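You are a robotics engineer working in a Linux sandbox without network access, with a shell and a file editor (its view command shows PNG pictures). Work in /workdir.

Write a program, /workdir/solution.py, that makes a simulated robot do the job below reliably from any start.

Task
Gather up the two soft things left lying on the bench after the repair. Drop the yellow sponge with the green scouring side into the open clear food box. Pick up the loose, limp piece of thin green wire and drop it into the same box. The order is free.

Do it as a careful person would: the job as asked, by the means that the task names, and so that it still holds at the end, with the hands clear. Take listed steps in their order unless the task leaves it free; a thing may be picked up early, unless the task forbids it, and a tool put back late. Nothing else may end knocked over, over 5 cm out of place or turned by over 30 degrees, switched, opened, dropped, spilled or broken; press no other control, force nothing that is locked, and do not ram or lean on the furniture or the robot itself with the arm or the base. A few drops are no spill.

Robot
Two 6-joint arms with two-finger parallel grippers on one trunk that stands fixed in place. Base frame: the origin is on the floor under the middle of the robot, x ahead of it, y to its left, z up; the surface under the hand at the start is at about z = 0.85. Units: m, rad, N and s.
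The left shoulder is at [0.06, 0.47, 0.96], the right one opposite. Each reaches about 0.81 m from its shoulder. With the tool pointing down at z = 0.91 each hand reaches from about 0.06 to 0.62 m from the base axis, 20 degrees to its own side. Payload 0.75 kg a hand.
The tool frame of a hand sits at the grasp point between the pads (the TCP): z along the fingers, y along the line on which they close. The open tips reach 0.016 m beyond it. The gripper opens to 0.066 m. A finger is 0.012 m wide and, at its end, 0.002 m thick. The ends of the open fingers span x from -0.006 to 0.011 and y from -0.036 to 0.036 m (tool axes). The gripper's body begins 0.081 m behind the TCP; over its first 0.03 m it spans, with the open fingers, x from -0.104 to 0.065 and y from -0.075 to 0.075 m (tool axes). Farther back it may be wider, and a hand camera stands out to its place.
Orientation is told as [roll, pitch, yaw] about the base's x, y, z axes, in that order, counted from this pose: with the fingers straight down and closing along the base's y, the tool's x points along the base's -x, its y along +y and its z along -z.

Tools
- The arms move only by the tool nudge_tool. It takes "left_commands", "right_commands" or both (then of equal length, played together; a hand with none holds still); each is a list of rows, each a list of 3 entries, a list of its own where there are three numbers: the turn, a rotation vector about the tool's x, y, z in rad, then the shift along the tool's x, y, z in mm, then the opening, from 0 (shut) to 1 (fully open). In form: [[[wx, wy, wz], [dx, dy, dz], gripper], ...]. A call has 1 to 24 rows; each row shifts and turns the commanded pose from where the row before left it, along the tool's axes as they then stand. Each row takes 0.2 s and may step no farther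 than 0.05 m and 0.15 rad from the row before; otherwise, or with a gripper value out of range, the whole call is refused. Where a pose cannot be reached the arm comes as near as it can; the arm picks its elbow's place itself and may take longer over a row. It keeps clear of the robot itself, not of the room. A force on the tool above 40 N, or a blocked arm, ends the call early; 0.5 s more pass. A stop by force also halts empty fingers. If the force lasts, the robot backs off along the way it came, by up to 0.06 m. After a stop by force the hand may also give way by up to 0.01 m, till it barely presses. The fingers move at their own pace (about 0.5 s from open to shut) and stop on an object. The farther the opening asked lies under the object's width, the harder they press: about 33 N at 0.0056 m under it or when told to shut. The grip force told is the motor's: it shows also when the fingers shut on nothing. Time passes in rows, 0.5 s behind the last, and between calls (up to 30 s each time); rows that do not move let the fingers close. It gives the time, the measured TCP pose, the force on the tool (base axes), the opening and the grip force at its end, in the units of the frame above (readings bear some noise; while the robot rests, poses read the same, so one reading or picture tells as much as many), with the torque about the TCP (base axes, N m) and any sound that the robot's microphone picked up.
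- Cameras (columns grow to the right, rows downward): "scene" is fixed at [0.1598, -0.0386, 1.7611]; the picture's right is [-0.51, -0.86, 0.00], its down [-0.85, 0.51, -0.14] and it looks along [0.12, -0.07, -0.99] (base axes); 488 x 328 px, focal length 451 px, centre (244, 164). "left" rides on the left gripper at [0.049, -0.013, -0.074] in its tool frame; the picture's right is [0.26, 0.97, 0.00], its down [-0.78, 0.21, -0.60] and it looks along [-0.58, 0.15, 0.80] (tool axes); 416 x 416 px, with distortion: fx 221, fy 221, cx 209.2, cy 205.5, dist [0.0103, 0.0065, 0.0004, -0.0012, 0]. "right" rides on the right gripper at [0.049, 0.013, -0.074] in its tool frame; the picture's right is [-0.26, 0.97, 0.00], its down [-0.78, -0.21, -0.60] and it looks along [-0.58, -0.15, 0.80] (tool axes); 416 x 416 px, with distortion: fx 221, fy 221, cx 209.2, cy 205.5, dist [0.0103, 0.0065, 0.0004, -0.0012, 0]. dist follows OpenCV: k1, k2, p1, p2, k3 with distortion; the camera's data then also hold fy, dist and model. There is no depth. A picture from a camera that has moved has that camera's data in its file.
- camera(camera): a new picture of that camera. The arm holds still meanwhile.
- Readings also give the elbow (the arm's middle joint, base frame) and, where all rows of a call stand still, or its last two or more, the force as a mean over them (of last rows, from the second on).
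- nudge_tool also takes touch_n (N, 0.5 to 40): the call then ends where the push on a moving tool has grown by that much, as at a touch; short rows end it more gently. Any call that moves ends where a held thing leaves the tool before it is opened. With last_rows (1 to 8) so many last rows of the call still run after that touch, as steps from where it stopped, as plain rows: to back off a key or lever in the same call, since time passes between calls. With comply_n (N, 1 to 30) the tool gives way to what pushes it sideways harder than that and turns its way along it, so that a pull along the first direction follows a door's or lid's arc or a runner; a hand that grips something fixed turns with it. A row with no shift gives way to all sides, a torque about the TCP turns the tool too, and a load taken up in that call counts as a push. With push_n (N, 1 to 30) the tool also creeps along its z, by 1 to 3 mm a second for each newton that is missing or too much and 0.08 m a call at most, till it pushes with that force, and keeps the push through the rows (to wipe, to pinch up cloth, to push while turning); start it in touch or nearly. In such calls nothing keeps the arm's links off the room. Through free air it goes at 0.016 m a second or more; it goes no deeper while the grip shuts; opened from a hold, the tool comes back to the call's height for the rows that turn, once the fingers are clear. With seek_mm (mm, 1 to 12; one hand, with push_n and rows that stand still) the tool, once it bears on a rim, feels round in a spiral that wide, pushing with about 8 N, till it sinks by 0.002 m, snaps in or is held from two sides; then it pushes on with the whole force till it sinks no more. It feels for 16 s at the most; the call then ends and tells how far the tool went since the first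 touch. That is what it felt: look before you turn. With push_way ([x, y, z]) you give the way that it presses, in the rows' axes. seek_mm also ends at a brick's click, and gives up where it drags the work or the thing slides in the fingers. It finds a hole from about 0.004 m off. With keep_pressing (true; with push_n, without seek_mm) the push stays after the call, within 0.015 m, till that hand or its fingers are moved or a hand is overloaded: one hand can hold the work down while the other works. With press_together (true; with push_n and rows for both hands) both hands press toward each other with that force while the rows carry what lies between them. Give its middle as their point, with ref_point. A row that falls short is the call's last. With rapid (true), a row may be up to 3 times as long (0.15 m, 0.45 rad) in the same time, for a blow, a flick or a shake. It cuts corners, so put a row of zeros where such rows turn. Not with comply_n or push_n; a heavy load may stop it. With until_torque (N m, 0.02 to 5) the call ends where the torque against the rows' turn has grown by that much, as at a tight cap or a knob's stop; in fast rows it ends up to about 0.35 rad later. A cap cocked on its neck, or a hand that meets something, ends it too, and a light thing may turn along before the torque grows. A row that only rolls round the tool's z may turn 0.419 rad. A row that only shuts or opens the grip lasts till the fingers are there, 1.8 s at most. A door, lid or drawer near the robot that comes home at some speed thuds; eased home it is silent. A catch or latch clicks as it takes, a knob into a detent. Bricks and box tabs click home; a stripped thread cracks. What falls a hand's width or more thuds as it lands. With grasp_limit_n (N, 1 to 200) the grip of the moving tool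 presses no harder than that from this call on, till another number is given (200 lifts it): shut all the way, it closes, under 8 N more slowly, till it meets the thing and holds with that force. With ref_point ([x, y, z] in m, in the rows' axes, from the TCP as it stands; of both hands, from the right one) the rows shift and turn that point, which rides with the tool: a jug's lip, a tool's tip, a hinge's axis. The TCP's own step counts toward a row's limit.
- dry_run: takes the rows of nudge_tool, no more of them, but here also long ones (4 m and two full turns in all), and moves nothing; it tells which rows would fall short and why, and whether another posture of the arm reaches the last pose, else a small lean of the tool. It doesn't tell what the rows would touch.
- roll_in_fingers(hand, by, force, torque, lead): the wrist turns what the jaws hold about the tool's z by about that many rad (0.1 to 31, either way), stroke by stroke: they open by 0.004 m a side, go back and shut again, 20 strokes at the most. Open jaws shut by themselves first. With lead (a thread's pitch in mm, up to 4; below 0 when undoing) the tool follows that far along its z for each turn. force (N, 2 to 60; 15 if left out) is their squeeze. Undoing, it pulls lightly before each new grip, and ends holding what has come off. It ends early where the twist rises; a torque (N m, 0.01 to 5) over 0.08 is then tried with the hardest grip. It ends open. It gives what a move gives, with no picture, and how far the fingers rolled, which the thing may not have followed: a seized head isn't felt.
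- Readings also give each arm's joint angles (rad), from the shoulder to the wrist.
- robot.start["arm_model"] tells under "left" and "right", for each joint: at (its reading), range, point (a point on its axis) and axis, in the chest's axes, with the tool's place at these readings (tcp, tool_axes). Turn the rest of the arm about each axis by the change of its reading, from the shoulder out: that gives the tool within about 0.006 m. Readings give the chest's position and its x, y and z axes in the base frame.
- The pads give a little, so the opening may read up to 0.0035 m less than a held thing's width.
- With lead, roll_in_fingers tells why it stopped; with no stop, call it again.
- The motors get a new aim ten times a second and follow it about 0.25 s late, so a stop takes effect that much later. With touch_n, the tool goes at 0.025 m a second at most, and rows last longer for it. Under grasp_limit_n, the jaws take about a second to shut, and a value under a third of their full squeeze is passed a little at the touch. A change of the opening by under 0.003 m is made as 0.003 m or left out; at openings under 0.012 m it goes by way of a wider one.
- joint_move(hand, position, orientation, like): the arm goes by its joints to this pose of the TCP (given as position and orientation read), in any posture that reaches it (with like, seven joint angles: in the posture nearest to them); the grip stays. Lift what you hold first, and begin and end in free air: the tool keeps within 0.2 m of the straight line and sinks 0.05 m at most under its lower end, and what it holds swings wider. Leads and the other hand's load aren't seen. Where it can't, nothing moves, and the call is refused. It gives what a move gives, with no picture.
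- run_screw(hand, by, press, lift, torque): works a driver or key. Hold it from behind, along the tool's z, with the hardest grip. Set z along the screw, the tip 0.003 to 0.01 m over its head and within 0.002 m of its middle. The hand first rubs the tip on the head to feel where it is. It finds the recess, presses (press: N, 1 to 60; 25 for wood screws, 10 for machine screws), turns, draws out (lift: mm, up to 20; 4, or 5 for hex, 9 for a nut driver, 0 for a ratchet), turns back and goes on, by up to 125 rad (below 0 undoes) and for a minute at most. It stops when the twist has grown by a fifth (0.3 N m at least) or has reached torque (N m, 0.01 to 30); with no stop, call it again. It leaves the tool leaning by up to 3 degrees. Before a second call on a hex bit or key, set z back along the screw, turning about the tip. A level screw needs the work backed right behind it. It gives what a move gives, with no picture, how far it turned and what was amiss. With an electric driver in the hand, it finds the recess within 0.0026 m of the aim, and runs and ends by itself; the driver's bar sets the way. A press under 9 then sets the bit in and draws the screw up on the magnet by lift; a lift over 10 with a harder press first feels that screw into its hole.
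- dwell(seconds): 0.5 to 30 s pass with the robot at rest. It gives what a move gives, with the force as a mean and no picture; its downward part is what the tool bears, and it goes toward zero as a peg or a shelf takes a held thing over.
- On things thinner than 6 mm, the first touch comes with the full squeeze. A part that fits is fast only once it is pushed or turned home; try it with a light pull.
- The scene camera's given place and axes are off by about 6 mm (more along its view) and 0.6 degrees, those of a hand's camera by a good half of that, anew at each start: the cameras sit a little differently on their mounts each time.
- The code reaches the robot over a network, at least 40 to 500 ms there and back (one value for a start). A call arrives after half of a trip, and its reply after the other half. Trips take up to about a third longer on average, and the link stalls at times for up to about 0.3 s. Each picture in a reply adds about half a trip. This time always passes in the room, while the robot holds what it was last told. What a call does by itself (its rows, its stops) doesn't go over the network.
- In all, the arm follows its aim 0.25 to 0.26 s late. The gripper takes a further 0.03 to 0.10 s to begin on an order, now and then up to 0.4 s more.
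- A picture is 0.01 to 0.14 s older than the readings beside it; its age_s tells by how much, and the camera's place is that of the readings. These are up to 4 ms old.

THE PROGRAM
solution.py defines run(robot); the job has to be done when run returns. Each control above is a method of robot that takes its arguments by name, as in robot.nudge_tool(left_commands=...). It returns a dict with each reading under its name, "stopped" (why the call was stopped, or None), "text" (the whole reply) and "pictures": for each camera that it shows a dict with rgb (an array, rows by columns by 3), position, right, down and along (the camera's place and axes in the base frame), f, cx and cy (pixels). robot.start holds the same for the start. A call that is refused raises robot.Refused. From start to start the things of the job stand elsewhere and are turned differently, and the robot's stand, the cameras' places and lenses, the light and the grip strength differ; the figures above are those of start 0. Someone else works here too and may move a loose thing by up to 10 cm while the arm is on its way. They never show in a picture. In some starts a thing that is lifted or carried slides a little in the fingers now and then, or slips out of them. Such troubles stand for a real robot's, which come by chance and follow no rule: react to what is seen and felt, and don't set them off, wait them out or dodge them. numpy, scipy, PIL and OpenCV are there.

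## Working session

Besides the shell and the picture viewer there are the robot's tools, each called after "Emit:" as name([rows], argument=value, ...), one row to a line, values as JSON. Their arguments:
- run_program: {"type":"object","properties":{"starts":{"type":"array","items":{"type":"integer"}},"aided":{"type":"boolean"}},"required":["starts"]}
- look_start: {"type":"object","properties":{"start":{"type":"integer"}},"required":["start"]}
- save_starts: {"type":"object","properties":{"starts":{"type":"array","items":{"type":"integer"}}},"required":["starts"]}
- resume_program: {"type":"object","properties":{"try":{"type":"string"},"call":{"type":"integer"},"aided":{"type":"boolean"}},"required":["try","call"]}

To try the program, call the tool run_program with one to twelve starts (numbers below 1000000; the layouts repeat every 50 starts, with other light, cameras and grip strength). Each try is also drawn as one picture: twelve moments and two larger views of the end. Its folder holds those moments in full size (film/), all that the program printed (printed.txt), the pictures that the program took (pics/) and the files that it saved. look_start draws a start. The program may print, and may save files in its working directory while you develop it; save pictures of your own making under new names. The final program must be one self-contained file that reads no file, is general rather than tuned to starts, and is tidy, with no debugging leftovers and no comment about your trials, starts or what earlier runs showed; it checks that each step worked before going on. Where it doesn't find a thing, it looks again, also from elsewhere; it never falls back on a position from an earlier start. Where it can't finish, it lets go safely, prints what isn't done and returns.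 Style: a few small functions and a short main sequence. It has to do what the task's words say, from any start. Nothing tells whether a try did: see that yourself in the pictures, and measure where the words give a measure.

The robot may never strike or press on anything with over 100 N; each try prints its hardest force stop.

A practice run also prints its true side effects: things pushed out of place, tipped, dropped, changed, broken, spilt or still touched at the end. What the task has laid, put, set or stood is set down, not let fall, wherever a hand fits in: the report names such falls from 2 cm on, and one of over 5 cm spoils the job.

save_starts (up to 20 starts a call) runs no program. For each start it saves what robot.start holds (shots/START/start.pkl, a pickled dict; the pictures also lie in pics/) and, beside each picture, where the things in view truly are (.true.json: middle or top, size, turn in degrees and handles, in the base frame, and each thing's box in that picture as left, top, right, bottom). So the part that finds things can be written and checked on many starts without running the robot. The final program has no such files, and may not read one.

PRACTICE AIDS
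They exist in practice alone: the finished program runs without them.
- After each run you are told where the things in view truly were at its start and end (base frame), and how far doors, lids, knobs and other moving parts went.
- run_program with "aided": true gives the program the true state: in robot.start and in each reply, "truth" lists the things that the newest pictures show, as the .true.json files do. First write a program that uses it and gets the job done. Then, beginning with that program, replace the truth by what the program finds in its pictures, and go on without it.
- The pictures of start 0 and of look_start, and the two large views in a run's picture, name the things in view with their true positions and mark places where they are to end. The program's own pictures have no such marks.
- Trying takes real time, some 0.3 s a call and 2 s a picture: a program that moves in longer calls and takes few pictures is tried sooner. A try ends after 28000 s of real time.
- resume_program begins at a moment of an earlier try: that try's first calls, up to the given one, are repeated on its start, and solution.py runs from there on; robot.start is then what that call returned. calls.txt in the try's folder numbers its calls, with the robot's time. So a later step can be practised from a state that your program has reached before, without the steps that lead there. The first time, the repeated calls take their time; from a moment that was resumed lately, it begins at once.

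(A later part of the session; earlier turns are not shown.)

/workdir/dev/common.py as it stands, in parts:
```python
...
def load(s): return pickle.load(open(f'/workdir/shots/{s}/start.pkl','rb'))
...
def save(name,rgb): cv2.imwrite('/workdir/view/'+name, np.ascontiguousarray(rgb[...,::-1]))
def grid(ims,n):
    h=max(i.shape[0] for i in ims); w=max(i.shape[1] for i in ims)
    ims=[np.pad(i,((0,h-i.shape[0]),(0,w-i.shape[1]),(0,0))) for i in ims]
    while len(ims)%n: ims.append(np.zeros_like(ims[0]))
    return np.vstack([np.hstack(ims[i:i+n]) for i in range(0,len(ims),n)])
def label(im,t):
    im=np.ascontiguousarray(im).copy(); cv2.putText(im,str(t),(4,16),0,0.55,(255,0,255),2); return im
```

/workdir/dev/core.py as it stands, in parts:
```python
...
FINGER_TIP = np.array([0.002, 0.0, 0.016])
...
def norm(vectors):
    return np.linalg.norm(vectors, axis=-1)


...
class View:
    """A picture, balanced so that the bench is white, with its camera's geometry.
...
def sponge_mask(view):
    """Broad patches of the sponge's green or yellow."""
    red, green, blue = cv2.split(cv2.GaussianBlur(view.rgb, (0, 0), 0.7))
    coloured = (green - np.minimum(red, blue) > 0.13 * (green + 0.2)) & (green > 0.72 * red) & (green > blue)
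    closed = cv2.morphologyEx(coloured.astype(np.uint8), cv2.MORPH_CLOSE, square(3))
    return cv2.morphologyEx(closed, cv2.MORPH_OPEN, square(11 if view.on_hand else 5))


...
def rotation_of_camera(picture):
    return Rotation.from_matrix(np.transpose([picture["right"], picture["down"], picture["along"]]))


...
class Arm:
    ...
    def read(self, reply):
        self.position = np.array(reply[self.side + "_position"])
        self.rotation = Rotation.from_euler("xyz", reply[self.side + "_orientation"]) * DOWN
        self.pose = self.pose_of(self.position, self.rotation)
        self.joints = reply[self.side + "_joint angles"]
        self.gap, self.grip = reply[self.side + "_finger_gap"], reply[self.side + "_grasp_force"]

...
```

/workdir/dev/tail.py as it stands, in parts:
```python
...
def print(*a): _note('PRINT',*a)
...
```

Emit:
run_program(starts=[35,36,37,38,39,40,41,42,43,44])

```text
start 35: the program ran to its end; ended at 121 s after 82 calls; force stops 0; side effects: none; picture: runs/046_start35/film.png
truly, at the start (base frame, m): sponge middle [0.342, -0.288, 0.866]; food box middle [0.409, -0.027, 0.88], turned -7.0 degrees; green wire middle [0.463, -0.218, 0.851]; front left wheel middle [0.637, -0.152, 0.88], turned to -0.0 degrees (shut 0.0, open 360.0); suspension arm middle [0.664, -0.128, 0.874], turned to -0.0 degrees (shut 0.0, open 7.0); servo lead middle [0.685, -0.205, 0.888], turned to 0.0 degrees (shut 0.0, open 50.0); servo lead middle [0.671, -0.213, 0.861], turned to -0.0 degrees (shut 0.0, open 50.0); servo lead middle [0.701, -0.187, 0.891], turned to -0.0 degrees (shut 0.0, open 50.0)
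truly, at the end (base frame, m): sponge middle [0.418, -0.028, 0.872]; food box middle [0.409, -0.027, 0.88], turned -7.0 degrees; throttle slider middle [0.537, -0.592, 0.892], slid to -0.0 (shut 0.0, open 0.04); transmitter power switch middle [0.545, -0.638, 0.892], slid to 0.0 (shut 0.0, open 0.012); steering wheel middle [0.557, -0.7, 0.894], turned to 45.0 degrees (shut 0.0, open 90.0); radio transmitter middle [0.596, -0.65, 0.893], turned -90.0 degrees; spare shock absorber middle [0.613, 0.591, 0.856], turned -23.0 degrees
truly, parts that move: front left wheel turns from 0 (shut) to 360 (open) degrees: -0 at the start, -0 to -0 on the way, -0 at the end; suspension arm turns from 0 (shut) to 7 (open) degrees: -0 at the start, -0 to -0 on the way, -0 at the end; servo lead turns from 0 (shut) to 50 (open) degrees: 0 at the start, 0 to 0 on the way, 0 at the end; servo lead turns from 0 (shut) to 50 (open) degrees: -0 at the start, -0 to -0 on the way, -0 at the end; servo lead turns from 0 (shut) to 50 (open) degrees: -0 at the start, -0 to -0 on the way, -0 at the end; steering knuckle turns from 0 (shut) to 16 (open) degrees: 0 at the start, 0 to 0 on the way, 0 at the end; front right wheel turns from 0 (shut) to 360 (open) degrees: 0 at the start, 0 to 0 on the way, 0 at the end; pickup wheel turns from 0 (shut) to 360 (open) degrees: -0 at the start, -0 to -0 on the way, -0 at the end

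start 36: the program ran to its end; ended at 94 s after 69 calls; force stops 0; side effects: none; picture: runs/046_start36/film.png
truly, at the start (base frame, m): sponge middle [0.49, -0.348, 0.866]; food box middle [0.406, -0.003, 0.88], turned 74.0 degrees; green wire middle [0.563, -0.168, 0.851]
truly, at the end (base frame, m): sponge middle [0.407, 0.0, 0.872]; food box middle [0.406, -0.003, 0.88], turned 74.0 degrees; throttle slider middle [0.637, -0.542, 0.892], slid to -0.0 (shut 0.0, open 0.04)
truly, parts that move: front left wheel turns from 0 (shut) to 360 (open) degrees: -0 at the start, -0 to -0 on the way, -0 at the end; suspension arm turns from 0 (shut) to 7 (open) degrees: -0 at the start, -0 to -0 on the way, -0 at the end; servo lead turns from 0 (shut) to 50 (open) degrees: -0 at the start, -0 to -0 on the way, 0 at the end; suspension arm turns from 0 (shut) to 7 (open) degrees: -0 at the start, -0 to -0 on the way, -0 at the end; steering knuckle turns from 0 (shut) to 16 (open) degrees: 0 at the start, 0 to 0 on the way, 0 at the end; motor fan turns from 0 (shut) to 360 (open) degrees: -0 at the start, -0 to -0 on the way, -0 at the end; rear left wheel turns from 0 (shut) to 360 (open) degrees: -0 at the start, -0 to -0 on the way, -0 at the end; front right wheel turns from 0 (shut) to 360 (open) degrees: 0 at the start, 0 to 0 on the way, 0 at the end

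start 37: the program ran to its end; ended at 116 s after 92 calls; force stops 0; side effects: none; picture: runs/046_start37/film.png
truly, at the start (base frame, m): sponge middle [0.448, -0.379, 0.866]; food box middle [0.439, -0.118, 0.88], turned 111.0 degrees; green wire middle [0.563, -0.218, 0.851]
truly, at the end (base frame, m): sponge middle [0.437, -0.118, 0.885]; food box middle [0.439, -0.118, 0.88], turned 111.0 degrees; throttle slider middle [0.637, -0.592, 0.892], slid to -0.0 (shut 0.0, open 0.04)
truly, parts that move: front left wheel turns from 0 (shut) to 360 (open) degrees: -0 at the start, -0 to -0 on the way, -0 at the end; suspension arm turns from 0 (shut) to 7 (open) degrees: -0 at the start, -0 to -0 on the way, -0 at the end; servo lead turns from 0 (shut) to 50 (open) degrees: -0 at the start, -0 to -0 on the way, -0 at the end; servo lead turns from 0 (shut) to 50 (open) degrees: 0 at the start, 0 to 0 on the way, 0 at the end; suspension arm turns from 0 (shut) to 7 (open) degrees: -0 at the start, -0 to -0 on the way, -0 at the end; steering knuckle turns from 0 (shut) to 16 (open) degrees: 0 at the start, 0 to 0 on the way, 0 at the end; front right wheel turns from 0 (shut) to 360 (open) degrees: 0 at the start, 0 to 0 on the way, 0 at the end; pickup wheel turns from 0 (shut) to 360 (open) degrees: -0 at the start, -0 to -0 on the way, -0 at the end

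start 38: the program ran to its end; ended at 181 s after 139 calls; force stops 0; side effects: none; picture: runs/046_start38/film.png
truly, at the start (base frame, m): sponge middle [0.47, -0.256, 0.866]; food box middle [0.362, 0.129, 0.88], turned 22.0 degrees; green wire middle [0.513, -0.118, 0.851]; throttle slider middle [0.587, -0.492, 0.892], slid to -0.0 (shut 0.0, open 0.04); transmitter power switch middle [0.595, -0.538, 0.892], slid to 0.0 (shut 0.0, open 0.012); steering wheel middle [0.607, -0.6, 0.894], turned to 45.0 degrees (shut 0.0, open 90.0); radio transmitter middle [0.646, -0.55, 0.893], turned -90.0 degrees
truly, at the end (base frame, m): sponge middle [0.363, 0.132, 0.872]; food box middle [0.362, 0.13, 0.88], turned 23.0 degrees; throttle slider middle [0.587, -0.492, 0.892], slid to -0.0 (shut 0.0, open 0.04); transmitter power switch middle [0.595, -0.538, 0.892], slid to 0.0 (shut 0.0, open 0.012); steering wheel middle [0.607, -0.6, 0.894], turned to 45.0 degrees (shut 0.0, open 90.0)
truly, parts that move: throttle slider slides from 0 (shut) to 40 (open) mm: -0 at the start, -0 to -0 on the way, -0 at the end; transmitter power switch slides from 0 (shut) to 12 (open) mm: 0 at the start, 0 to 0 on the way, 0 at the end; steering wheel turns from 0 (shut) to 90 (open) degrees: 45 at the start, 45 to 45 on the way, 45 at the end; front left wheel turns from 0 (shut) to 360 (open) degrees: -0 at the start, -0 to -0 on the way, -0 at the end; servo lead turns from 0 (shut) to 50 (open) degrees: -0 at the start, -0 to -0 on the way, 0 at the end; suspension arm turns from 0 (shut) to 7 (open) degrees: -0 at the start, -0 to -0 on the way, -0 at the end; suspension arm turns from 0 (shut) to 7 (open) degrees: -0 at the start, -0 to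 -0 on the way, -0 at the end; steering knuckle turns from 0 (shut) to 16 (open) degrees: 0 at the start, 0 to 0 on the way, 0 at the end

start 39: the program ran to its end; ended at 91 s after 73 calls; force stops 0; side effects: none; picture: runs/046_start39/film.png
truly, at the start (base frame, m): sponge middle [0.356, -0.424, 0.866]; food box middle [0.448, -0.068, 0.88], turned 91.0 degrees; green wire middle [0.513, -0.218, 0.851]
truly, at the end (base frame, m): sponge middle [0.448, -0.06, 0.872]; food box middle [0.448, -0.068, 0.88], turned 91.0 degrees; throttle slider middle [0.587, -0.592, 0.892], slid to -0.0 (shut 0.0, open 0.04); transmitter power switch middle [0.595, -0.638, 0.892], slid to 0.0 (shut 0.0, open 0.012); spare wheel middle [0.565, 0.735, 0.863], turned -50.0 degrees; steering wheel middle [0.607, -0.7, 0.894], turned to 45.0 degrees (shut 0.0, open 90.0); spare shock absorber middle [0.604, 0.638, 0.856], turned -78.0 degrees
truly, parts that move: throttle slider slides from 0 (shut) to 40 (open) mm: -0 at the start, -0 to -0 on the way, -0 at the end; transmitter power switch slides from 0 (shut) to 12 (open) mm: 0 at the start, 0 to 0 on the way, 0 at the end; steering wheel turns from 0 (shut) to 90 (open) degrees: 45 at the start, 45 to 45 on the way, 45 at the end; front left wheel turns from 0 (shut) to 360 (open) degrees: -0 at the start, -0 to -0 on the way, -0 at the end; suspension arm turns from 0 (shut) to 7 (open) degrees: -0 at the start, -0 to -0 on the way, -0 at the end; servo lead turns from 0 (shut) to 50 (open) degrees: 0 at the start, 0 to 0 on the way, 0 at the end; servo lead turns from 0 (shut) to 50 (open) degrees: -0 at the start, -0 to -0 on the way, -0 at the end; suspension arm turns from 0 (shut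) to 7 (open) degrees: -0 at the start, -0 to -0 on the way, -0 at the end

start 40: the program ran to its end; ended at 100 s after 72 calls; force stops 0; side effects: none; picture: runs/046_start40/film.png
truly, at the start (base frame, m): sponge middle [0.462, -0.364, 0.866]; food box middle [0.384, -0.051, 0.88], turned 163.0 degrees; green wire middle [0.513, -0.168, 0.851]
truly, at the end (base frame, m): sponge middle [0.382, -0.052, 0.872]; food box middle [0.384, -0.051, 0.88], turned 163.0 degrees; throttle slider middle [0.587, -0.542, 0.892], slid to -0.0 (shut 0.0, open 0.04); transmitter power switch middle [0.595, -0.588, 0.892], slid to 0.0 (shut 0.0, open 0.012); steering wheel middle [0.607, -0.65, 0.894], turned to 45.0 degrees (shut 0.0, open 90.0)
truly, parts that move: transmitter power switch slides from 0 (shut) to 12 (open) mm: 0 at the start, 0 to 0 on the way, 0 at the end; steering wheel turns from 0 (shut) to 90 (open) degrees: 45 at the start, 45 to 45 on the way, 45 at the end; front left wheel turns from 0 (shut) to 360 (open) degrees: -0 at the start, -0 to -0 on the way, -0 at the end; suspension arm turns from 0 (shut) to 7 (open) degrees: -0 at the start, -0 to -0 on the way, -0 at the end; servo lead turns from 0 (shut) to 50 (open) degrees: -0 at the start, -0 to -0 on the way, -0 at the end; suspension arm turns from 0 (shut) to 7 (open) degrees: -0 at the start, -0 to -0 on the way, -0 at the end; steering knuckle turns from 0 (shut) to 16 (open) degrees: 0 at the start, 0 to 0 on the way, 0 at the end; front right wheel turns from 0 (shut) to 360 (open) degrees: 0 at the start, 0 to 0 on the way, 0 at the end

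start 41: the program ran to its end; ended at 107 s after 74 calls; force stops 0; side effects: none; picture: runs/046_start41/film.png
truly, at the start (base frame, m): sponge middle [0.334, -0.374, 0.866]; food box middle [0.384, -0.067, 0.88], turned 23.0 degrees; green wire middle [0.513, -0.218, 0.851]
truly, at the end (base frame, m): sponge middle [0.47, -0.029, 0.872]; food box middle [0.461, -0.031, 0.88], turned 24.0 degrees; throttle slider middle [0.587, -0.592, 0.892], slid to -0.0 (shut 0.0, open 0.04); transmitter power switch middle [0.595, -0.638, 0.892], slid to 0.0 (shut 0.0, open 0.012); spare wheel middle [0.565, 0.735, 0.863], turned -50.0 degrees; steering wheel middle [0.607, -0.7, 0.894], turned to 45.0 degrees (shut 0.0, open 90.0); spare shock absorber middle [0.605, 0.637, 0.856], turned -78.0 degrees
truly, parts that move: transmitter power switch slides from 0 (shut) to 12 (open) mm: 0 at the start, 0 to 0 on the way, 0 at the end; steering wheel turns from 0 (shut) to 90 (open) degrees: 45 at the start, 45 to 45 on the way, 45 at the end; front left wheel turns from 0 (shut) to 360 (open) degrees: -0 at the start, -0 to -0 on the way, -0 at the end; suspension arm turns from 0 (shut) to 7 (open) degrees: -0 at the start, -0 to -0 on the way, -0 at the end; servo lead turns from 0 (shut) to 50 (open) degrees: -0 at the start, -0 to -0 on the way, -0 at the end; servo lead turns from 0 (shut) to 50 (open) degrees: 0 at the start, 0 to 0 on the way, 0 at the end; steering knuckle turns from 0 (shut) to 16 (open) degrees: 0 at the start, 0 to 0 on the way, 0 at the end; front right wheel turns from 0 (shut) to 360 (open) degrees: 0 at the start, 0 to 0 on the way, 0 at the end

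start 42: the program ran to its end; ended at 186 s after 157 calls; force stops 0; side effects: none; picture: runs/046_start42/film.png
truly, at the start (base frame, m): sponge middle [0.284, -0.285, 0.866]; food box middle [0.302, 0.12, 0.88], turned 149.0 degrees; green wire middle [0.463, -0.118, 0.851]; throttle slider middle [0.537, -0.492, 0.892], slid to -0.0 (shut 0.0, open 0.04); transmitter power switch middle [0.545, -0.538, 0.892], slid to 0.0 (shut 0.0, open 0.012); M3 by 10 screw middle [0.513, 0.065, 0.852], turned 40.0 degrees; steering wheel middle [0.557, -0.6, 0.894], turned to 45.0 degrees (shut 0.0, open 90.0); radio transmitter middle [0.596, -0.55, 0.893], turned -90.0 degrees; pickup wheel middle [0.693, 0.206, 0.878], turned to -0.0 degrees (shut 0.0, open 360.0); car stand middle [0.64, 0.53, 0.876], turned 0.0 degrees
truly, at the end (base frame, m): sponge middle [0.304, 0.121, 0.872]; food box middle [0.302, 0.12, 0.88], turned 149.0 degrees; green wire middle [0.3, 0.11, 0.855]; throttle slider middle [0.537, -0.492, 0.892], slid to -0.0 (shut 0.0, open 0.04); transmitter power switch middle [0.545, -0.538, 0.892], slid to 0.0 (shut 0.0, open 0.012); steering wheel middle [0.557, -0.6, 0.894], turned to 45.0 degrees (shut 0.0, open 90.0); radio transmitter middle [0.596, -0.55, 0.893], turned -90.0 degrees; marker cone middle [0.555, -0.705, 0.871], turned -90.0 degrees; marker cone middle [0.515, -0.775, 0.871], turned -67.0 degrees
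truly, parts that move: throttle slider slides from 0 (shut) to 40 (open) mm: -0 at the start, -0 to -0 on the way, -0 at the end; transmitter power switch slides from 0 (shut) to 12 (open) mm: 0 at the start, 0 to 0 on the way, 0 at the end; steering wheel turns from 0 (shut) to 90 (open) degrees: 45 at the start, 45 to 45 on the way, 45 at the end; pickup wheel turns from 0 (shut) to 360 (open) degrees: -0 at the start, -0 to -0 on the way, -0 at the end; front left wheel turns from 0 (shut) to 360 (open) degrees: -0 at the start, -0 to -0 on the way, -0 at the end; suspension arm turns from 0 (shut) to 7 (open) degrees: -0 at the start, -0 to -0 on the way, -0 at the end; suspension arm turns from 0 (shut) to 7 (open) degrees: -0 at the start, -0 to -0 on the way, -0 at the end; motor fan turns from 0 (shut) to 360 (open) degrees: -0 at the start, -0 to -0 on the way, -0 at the end

start 43: the program ran to its end; ended at 100 s after 77 calls; force stops 0; side effects: none; picture: runs/046_start43/film.png
truly, at the start (base frame, m): sponge middle [0.428, -0.433, 0.866]; food box middle [0.365, -0.053, 0.88], turned 85.0 degrees; green wire middle [0.513, -0.218, 0.851]
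truly, at the end (base frame, m): sponge middle [0.366, -0.057, 0.872]; food box middle [0.365, -0.053, 0.88], turned 85.0 degrees; throttle slider middle [0.587, -0.592, 0.892], slid to -0.0 (shut 0.0, open 0.04); transmitter power switch middle [0.595, -0.638, 0.892], slid to 0.0 (shut 0.0, open 0.012); steering wheel middle [0.607, -0.7, 0.894], turned to 45.0 degrees (shut 0.0, open 90.0)
truly, parts that move: front left wheel turns from 0 (shut) to 360 (open) degrees: -0 at the start, -0 to -0 on the way, -0 at the end; suspension arm turns from 0 (shut) to 7 (open) degrees: -0 at the start, -0 to -0 on the way, -0 at the end; servo lead turns from 0 (shut) to 50 (open) degrees: -0 at the start, -0 to -0 on the way, -0 at the end; steering knuckle turns from 0 (shut) to 16 (open) degrees: 0 at the start, 0 to 0 on the way, 0 at the end; front right wheel turns from 0 (shut) to 360 (open) degrees: 0 at the start, 0 to 0 on the way, 0 at the end; pickup wheel turns from 0 (shut) to 360 (open) degrees: -0 at the start, -0 to -0 on the way, -0 at the end; suspension arm turns from 0 (shut) to 7 (open) degrees: -0 at the start, -0 to -0 on the way, -0 at the end; battery strap turns from 180 (shut) to 0 (open) degrees: -0 at the start, -0 to -0 on the way, -0 at the end

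start 44: the program ran to its end; ended at 104 s after 82 calls; force stops 0; side effects: none; picture: runs/046_start44/film.png
truly, at the start (base frame, m): sponge middle [0.438, -0.343, 0.866]; food box middle [0.428, -0.003, 0.88], turned 82.0 degrees; green wire middle [0.463, -0.168, 0.851]; front left wheel middle [0.637, -0.102, 0.88], turned to -0.0 degrees (shut 0.0, open 360.0)
truly, at the end (base frame, m): sponge middle [0.43, 0.006, 0.872]; food box middle [0.428, -0.003, 0.88], turned 82.0 degrees; green wire middle [0.424, -0.009, 0.855]; throttle slider middle [0.537, -0.542, 0.892], slid to -0.0 (shut 0.0, open 0.04); transmitter power switch middle [0.545, -0.588, 0.892], slid to 0.0 (shut 0.0, open 0.012); steering wheel middle [0.557, -0.65, 0.894], turned to 45.0 degrees (shut 0.0, open 90.0); radio transmitter middle [0.596, -0.6, 0.893], turned -90.0 degrees; marker cone middle [0.555, -0.755, 0.871], turned -90.0 degrees; spare shock absorber middle [0.613, 0.641, 0.856], turned -23.0 degrees
truly, parts that move: front left wheel turns from 0 (shut) to 360 (open) degrees: -0 at the start, -0 to -0 on the way, -0 at the end; throttle slider slides from 0 (shut) to 40 (open) mm: -0 at the start, -0 to -0 on the way, -0 at the end; transmitter power switch slides from 0 (shut) to 12 (open) mm: 0 at the start, 0 to 0 on the way, 0 at the end; steering wheel turns from 0 (shut) to 90 (open) degrees: 45 at the start, 45 to 45 on the way, 45 at the end; suspension arm turns from 0 (shut) to 7 (open) degrees: -0 at the start, -0 to -0 on the way, -0 at the end; servo lead turns from 0 (shut) to 50 (open) degrees: 0 at the start, 0 to 0 on the way, 0 at the end; servo lead turns from 0 (shut) to 50 (open) degrees: -0 at the start,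 -0 to -0 on the way, -0 at the end; suspension arm turns from 0 (shut) to 7 (open) degrees: -0 at the start, -0 to -0 on the way, -0 at the end
```

```bash
cd /workdir/runs; for s in 35 36 37 38 39 40 41 42 43 44; do echo "== $s: $(cat 046_start$s/printed.txt | tr '\n' '|')"; done; ls 046_start35 046_start35/pics 046_start35/film; head -20 046_start35/calls.txt | cut -c1-160; grep -il "thud" 046_start*/calls.txt
```

```text
== 35: 
== 36: 
== 37: 
== 38: 
== 39: 
== 40: 
== 41: 
== 42: 
== 43: 
== 44: 
046_start35:
calls.txt
film
film.png
pics
printed.txt
solution.py

046_start35/film:
00_0s.png
01_8s.png
02_24s.png
03_36s.png
04_40s.png
05_57s.png
06_66s.png
07_84s.png
08_98s.png
09_101s.png
10_120s.png
11_121s.png

046_start35/pics:
000_left.json
000_left.png
000_right.json
000_right.png
000_scene.json
000_scene.png
006_scene.json
006_scene.png
009_right.json
009_right.png
011_right.json
011_right.png
014_right.json
014_right.png
017_right.json
017_right.png
026_right.json
026_right.png
029_scene.json
029_scene.png
031_scene.json
031_scene.png
033_scene.json
033_scene.png
042_right.json
042_right.png
045_right.json
045_right.png
048_right.json
048_right.png
052_scene.json
052_scene.png
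055_right.json
055_right.png
057_right.json
057_right.png
060_right.json
060_right.png
063_right.json
063_right.png
071_right.json
071_right.png
079_scene.json
079_scene.png
081_scene.json
081_scene.png
083_scene.json
083_scene.png
092_right.json
092_right.png
094_right.json
094_right.png
098_scene.json
098_scene.png
1 2.9 s nudge_tool
2 3.9 s joint_move
3 7.0 s nudge_tool
4 8.1 s joint_move
5 8.4 s camera
6 13.9 s nudge_tool
7 14.2 s camera
8 17.2 s nudge_tool
9 17.4 s camera
10 19.2 s nudge_tool
11 19.5 s camera
12 20.8 s nudge_tool
13 22.0 s nudge_tool
14 22.3 s camera
15 23.4 s nudge_tool
16 24.3 s nudge_tool
17 26.9 s nudge_tool
18 29.3 s nudge_tool
19 30.5 s nudge_tool
20 32.7 s nudge_tool
```

```bash
cd /workdir/dev; cat > fin.py <<'EOF'
import sys; from common import *
ims=[]
for run in sys.argv[1:]:
    d=f'/workdir/runs/{run}'; P=sorted(glob.glob(d+'/pics/*.png'))
    rd=lambda p: cv2.imread(p)[...,::-1]
    hand=[p for p in P if 'scene' not in p]
    im=rd(hand[-1])[20:300,60:360]
    sc=rd([p for p in P if 'scene' in p][-1])
    ims.append(label(np.hstack([cv2.resize(im,(351,328)),cv2.resize(sc,(400,269)) if False else sc[:328,:488] if sc.shape[:2]==(328,488) else cv2.resize(sc,(488,328))]),run[-2:]))
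save('a.png',grid(ims,2))
EOF
python3 fin.py 046_start35 046_start36 046_start37 046_start38 046_start39 046_start40 046_start41 046_start42 046_start43 046_start44
```

```text
(no output)
```

View /workdir/view/a.png

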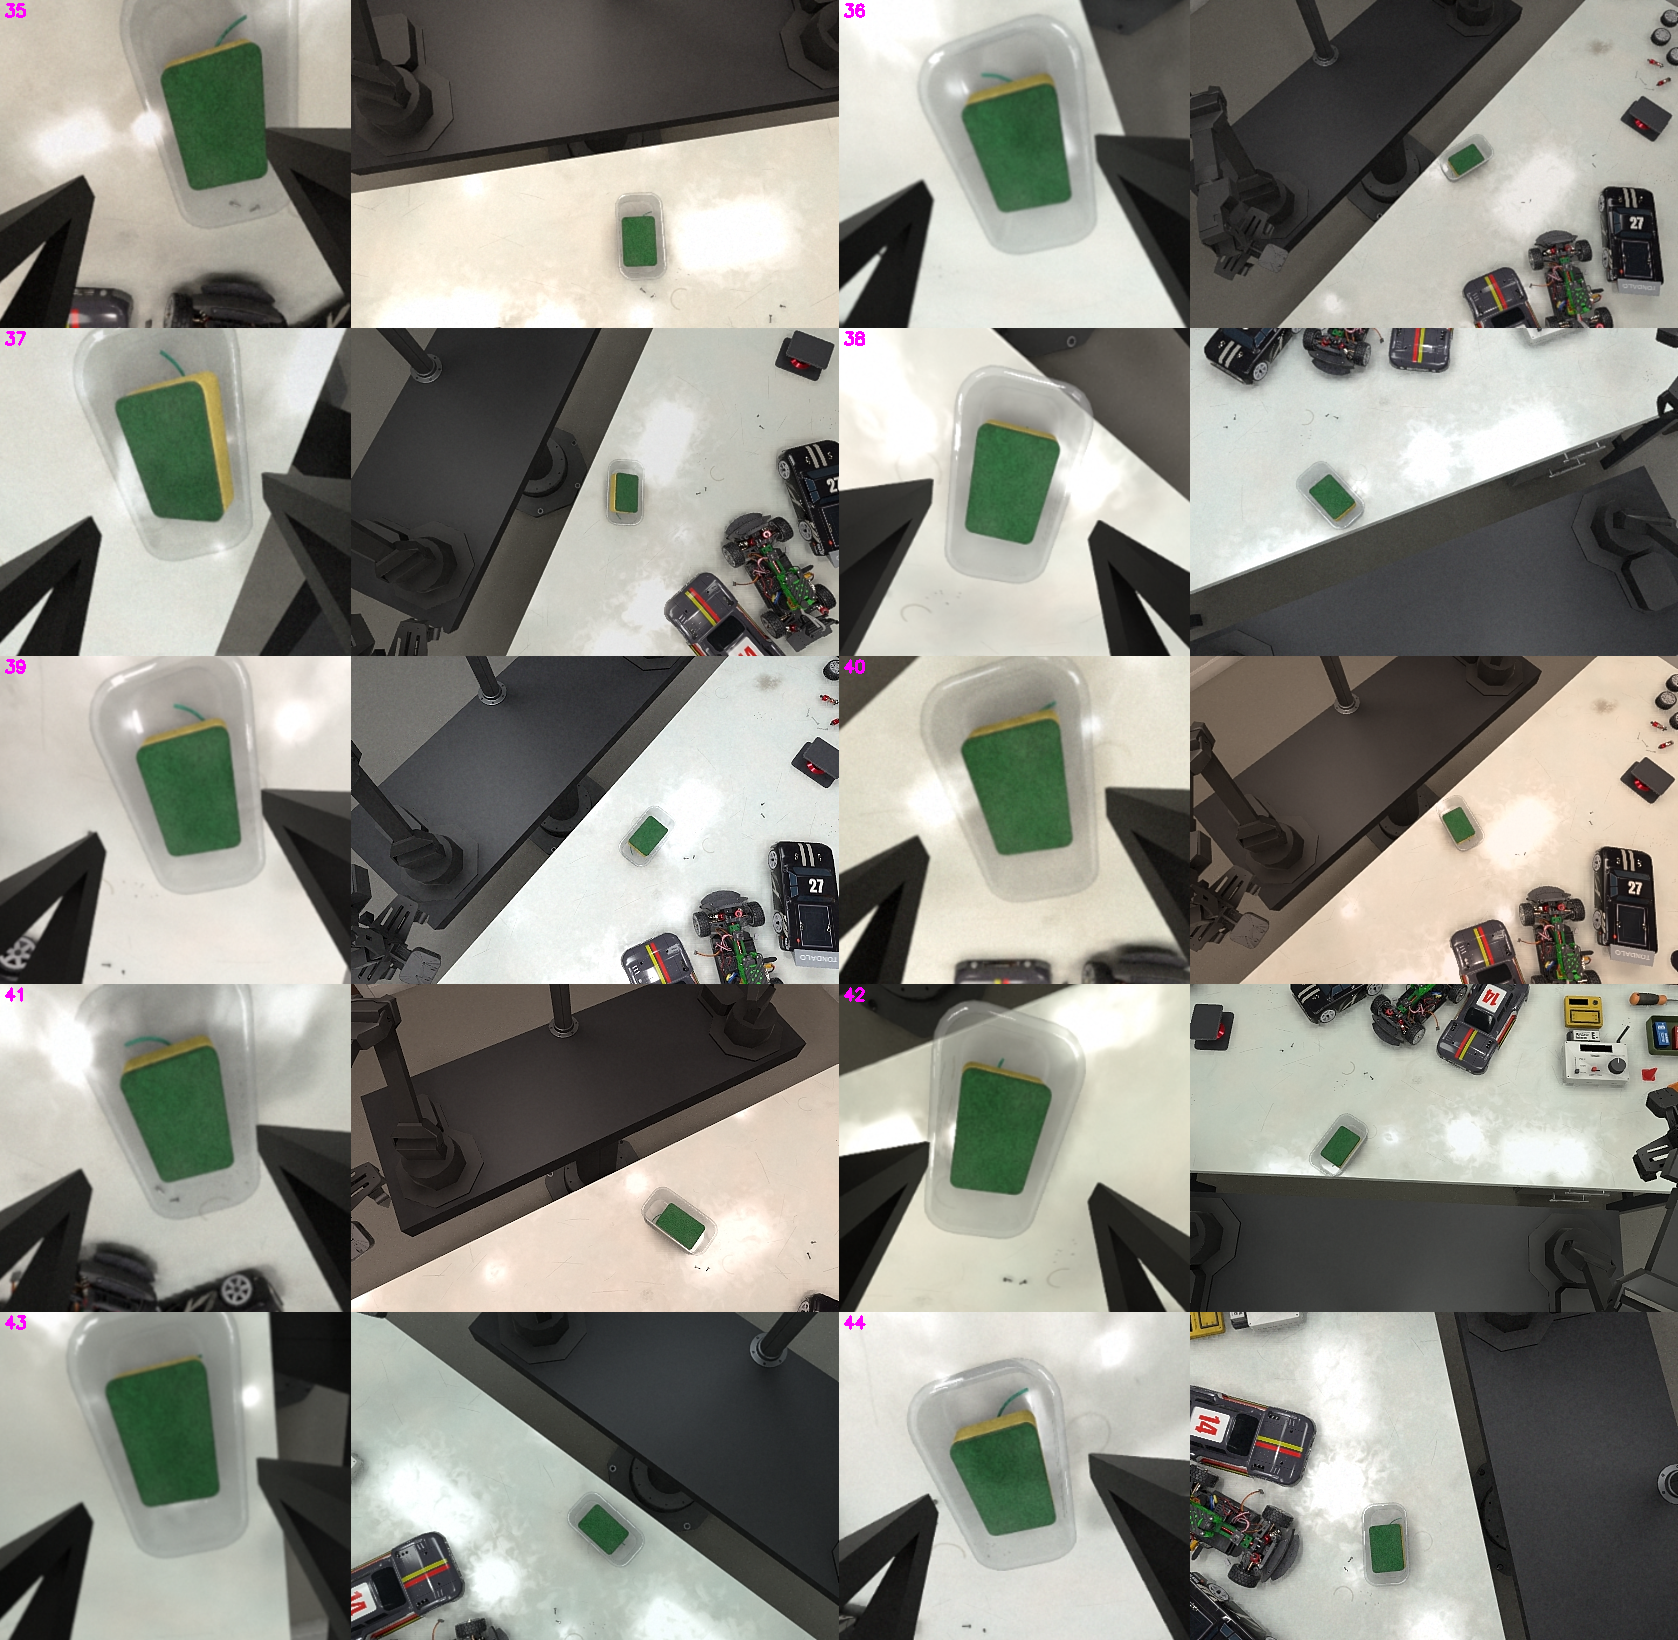

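```bash
cd /workdir/dev; cat > seq.py <<'EOF'
import sys; from common import *
k=float(sys.argv[1]); ims=[]
for run in sys.argv[2:]:
    d=f'/workdir/runs/{run}'; P=[p for p in sorted(glob.glob(d+'/pics/*.png')) if '/000_' not in p]
    for p in P:
        im=cv2.imread(p)[...,::-1]; s=k*416/im.shape[1]
        ims.append(label(cv2.resize(im,None,fx=s,fy=s,interpolation=cv2.INTER_AREA),run[-2:]+' '+os.path.basename(p)[:5]))
save('a.png',grid(ims,int(1700/416/k)))
EOF
python3 seq.py 0.5 046_start38 046_start43
```

```text
(no output)
```

View /workdir/view/a.png

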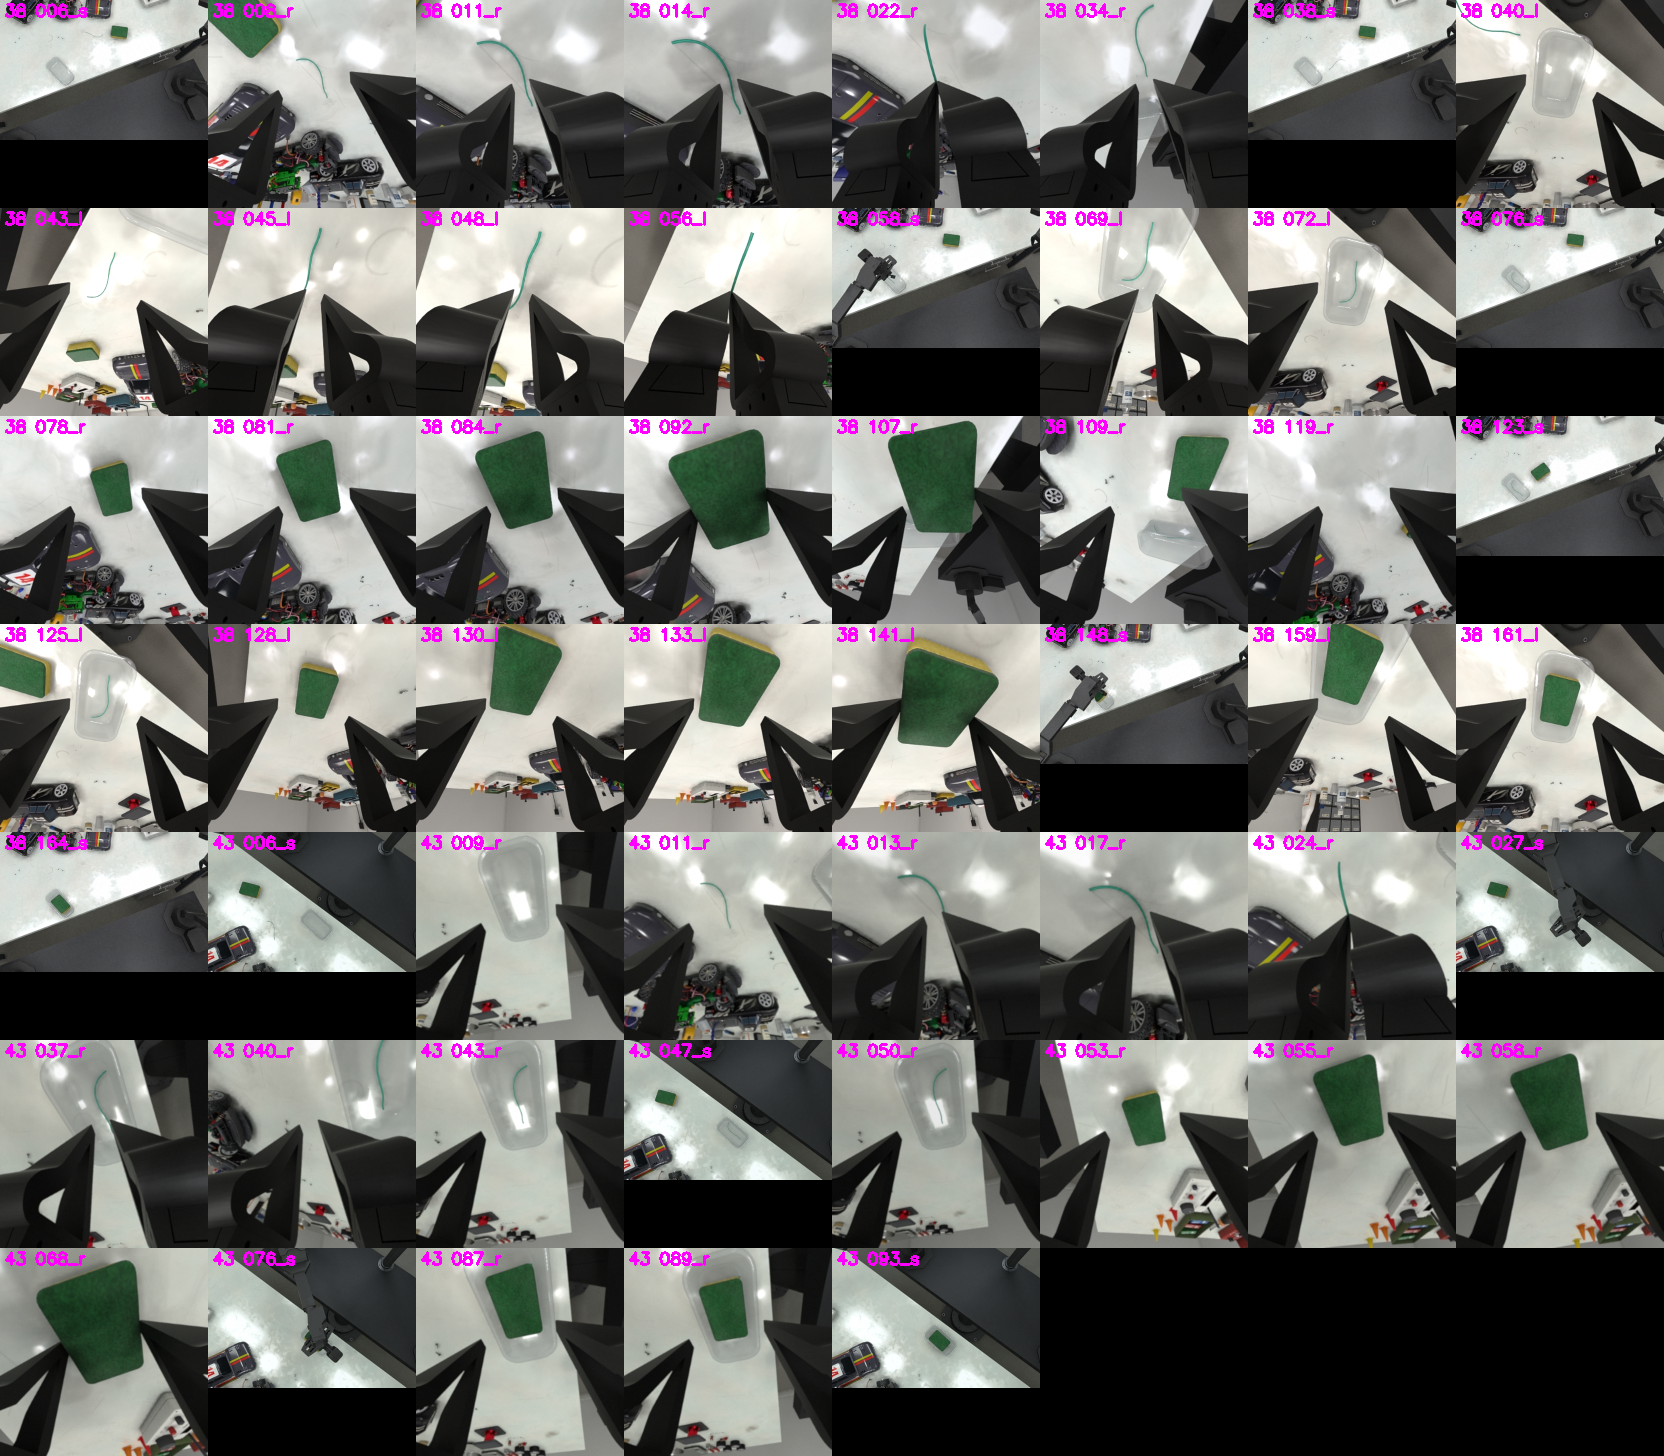

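```bash
cd /workdir/dev; python3 seq.py 0.42 046_start37 046_start41 046_start42
```

```text
(no output)
```

View /workdir/view/a.png

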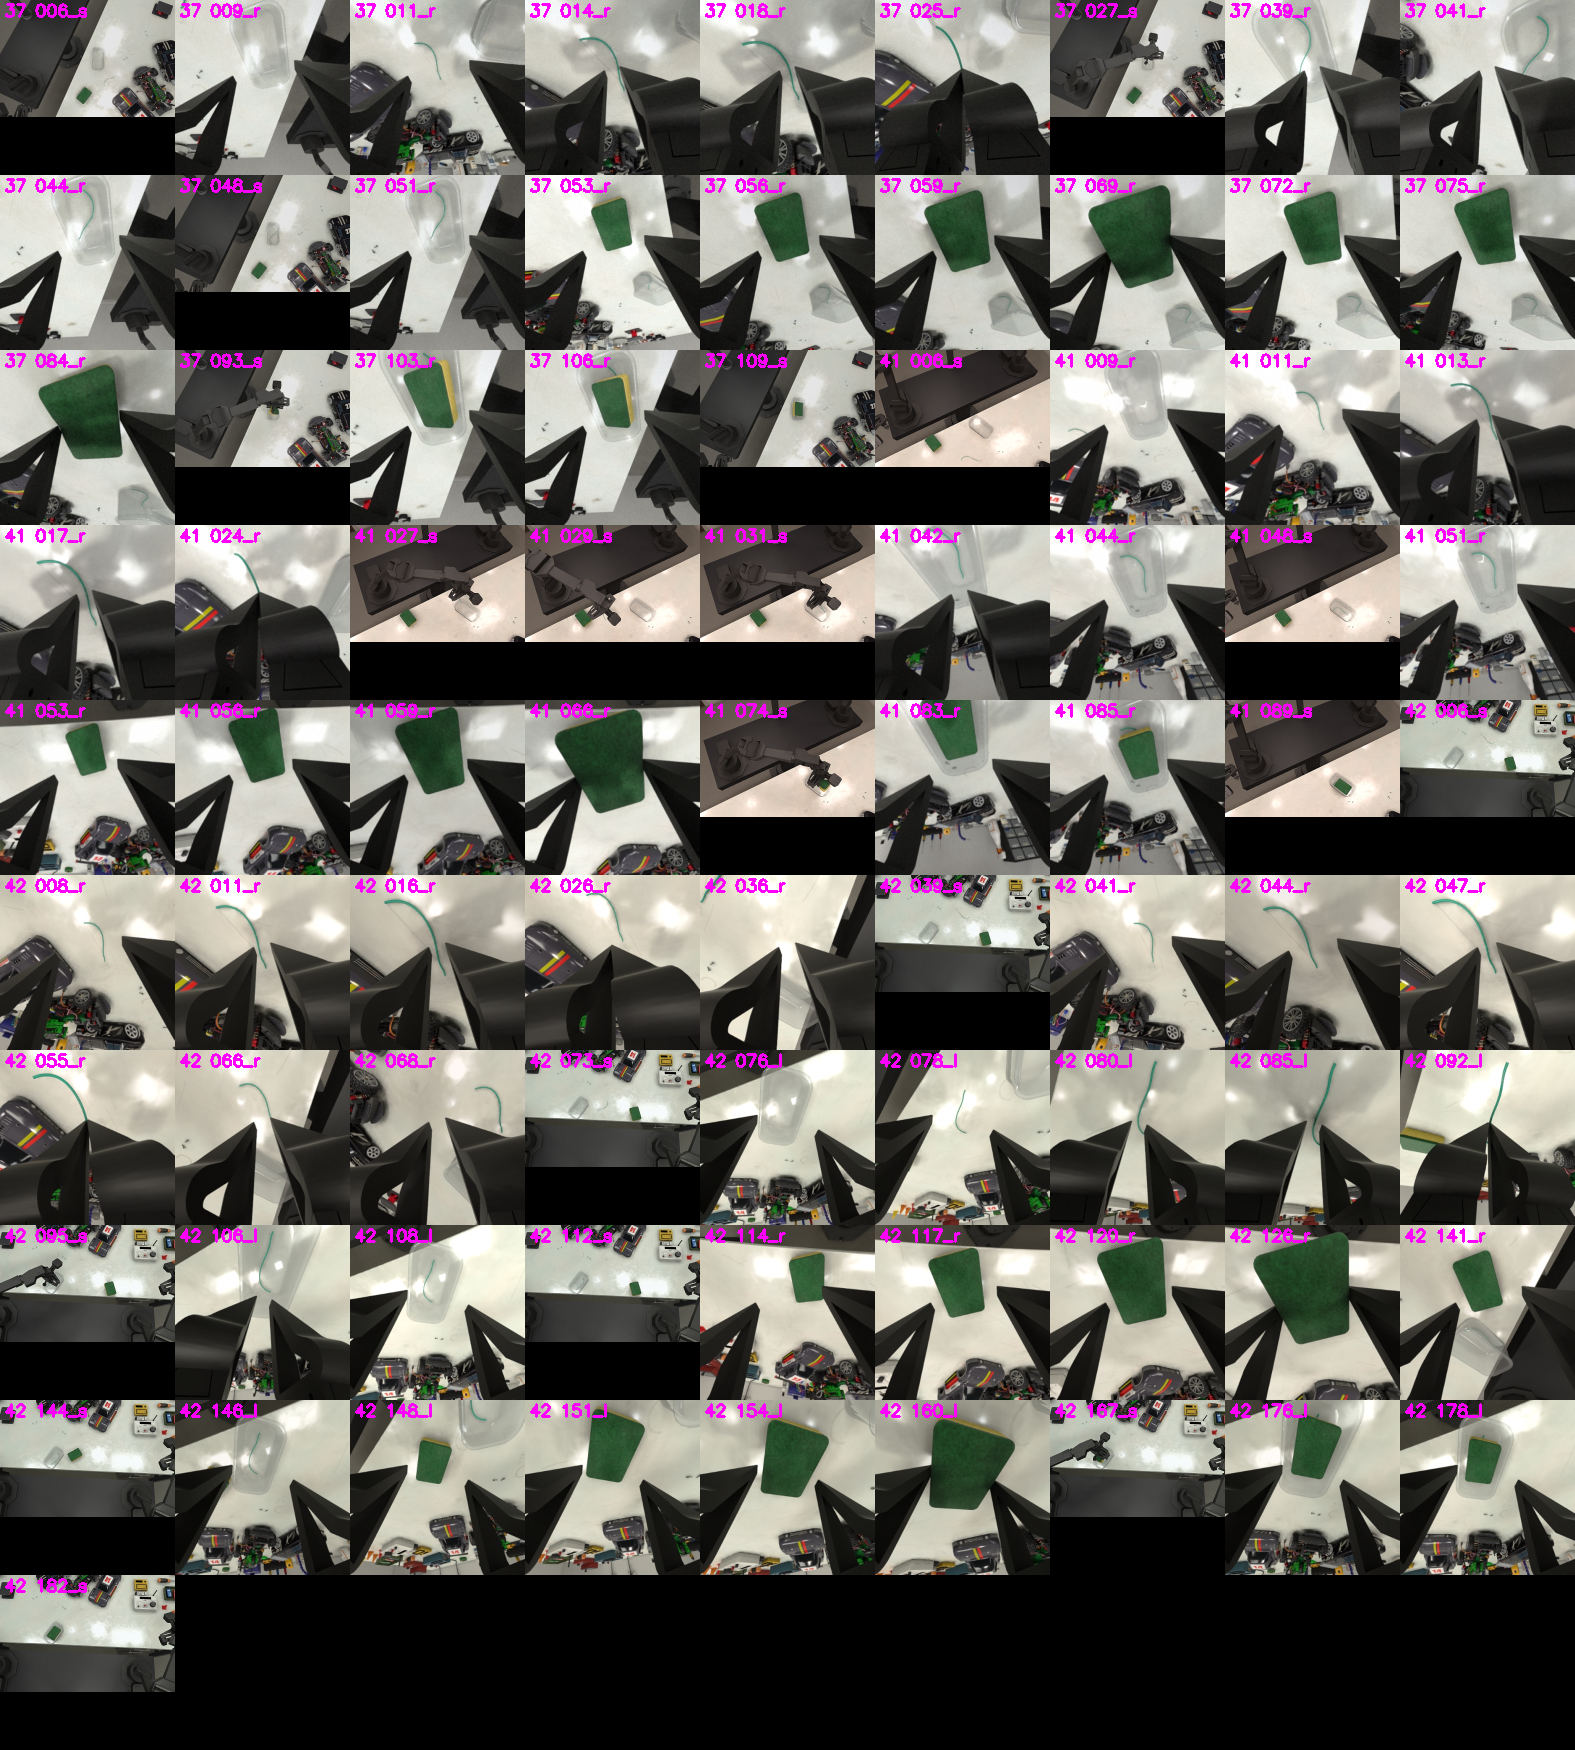

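```bash
cd /workdir/dev; cat > pinch.py <<'EOF'
import sys; from common import *
from core import *
rows=[]
def stats(pic,side):
    view=View(pic,np.zeros(3))
    red, green, blue = cv2.split(view.rgb)
    wire = (green - red > 0.03 + 0.2 * green) & (blue - red > 0.015 + 0.1 * green)
    m=(sponge_mask(view)|wire)>0
    R=rotation_of_camera(pic)
    s=1 if side=='left' else -1
    right=np.array([0.26*s,0.97,0]); down=np.array([-0.78,0.21*s,-0.60]); along=np.array([-0.58,0.15*s,0.8])
    d=np.array([FINGER_TIP+[x,0,0] for x in(-.006,0,.006)])-[0.049,-0.013*s,-0.074]
    px=np.c_[d@right,d@down]/(d@along)[:,None]*pic['f']+[pic['cx'],pic['cy']]
    P=np.argwhere(m)[:,None,::-1]
    dist=norm(P-px).min(1) if len(P) else np.zeros(0)
    return [int((dist<r).sum()) for r in (14,20,30,60,120)]
for d in sorted(glob.glob('/workdir/runs/0[34]*')):
    try: log=pickle.load(open(d+'/log.pkl','rb'))
    except Exception: continue
    L=open(d+'/notes.txt').read().split('\n')
    for i,e in enumerate(log):
        if e['who'].startswith('colour_at_tips<pick_wire'):
            tr=[t for t in e.get('truth') or [] if t['name']=='green wire']
            z=tr[0]['centre'][2] if tr else None
            rows.append((d.split('/')[-1],i,z,stats(e['pic'],e['cam'])))
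H=[r for r in rows if r[2] and r[2]>.88]; M=[r for r in rows if not(r[2] and r[2]>.88)]
print(len(H),len(M))
print(np.percentile([r[3] for r in H],[0,1,2,5,10,50],axis=0))
for r in sorted(H,key=lambda r:r[3][2])[:8]: print('held',r)
for r in M: print('miss',r)
p=json.load(open('/workdir/runs/046_start42/pics/026_right.json')); p['rgb']=cv2.imread('/workdir/runs/046_start42/pics/026_right.png')[...,::-1]; print(list(p)); 
print('42',stats(p,'right'))
EOF
python3 pinch.py
```

```text
276 6
[[  0.     5.    35.   156.   329.  ]
 [  0.    13.75  48.25 166.25 346.25]
 [  0.    17.    53.   185.5  370.5 ]
 [ 14.    38.    80.75 217.   456.5 ]
 [ 22.    49.5   93.5  238.   489.  ]
 [ 43.    76.   128.   284.5  641.  ]]
held ('035_start73', 12, 0.949, [0, 5, 35, 156, 493])
held ('035_start73', 8, 0.942, [0, 10, 39, 160, 528])
held ('035_start73', 16, 0.938, [0, 10, 40, 161, 505])
held ('040_start119', 11, 0.942, [6, 23, 51, 168, 487])
held ('040_start109', 25, 0.952, [17, 29, 52, 175, 560])
held ('034_start73', 15, 0.943, [0, 16, 53, 187, 671])
held ('045_start210', 5, 0.947, [0, 15, 53, 184, 514])
held ('035_start73', 4, 0.946, [0, 17, 55, 188, 528])
miss ('035_start50', 16, 0.851, [0, 0, 0, 0, 226])
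miss ('035_start50', 20, 0.852, [0, 0, 0, 0, 256])
miss ('035_start50', 24, 0.854, [0, 0, 0, 0, 241])
miss ('035_start50', 28, 0.855, [0, 0, 0, 0, 255])
miss ('041_start154', 11, 0.851, [0, 0, 0, 160, 527])
miss ('041_start180', 5, 0.851, [0, 0, 0, 42, 321])
['position', 'right', 'down', 'along', 'f', 'cx', 'cy', 'fy', 'dist', 'model', 'age_s', 'rgb']
42 [0, 0, 40, 138, 362]
```

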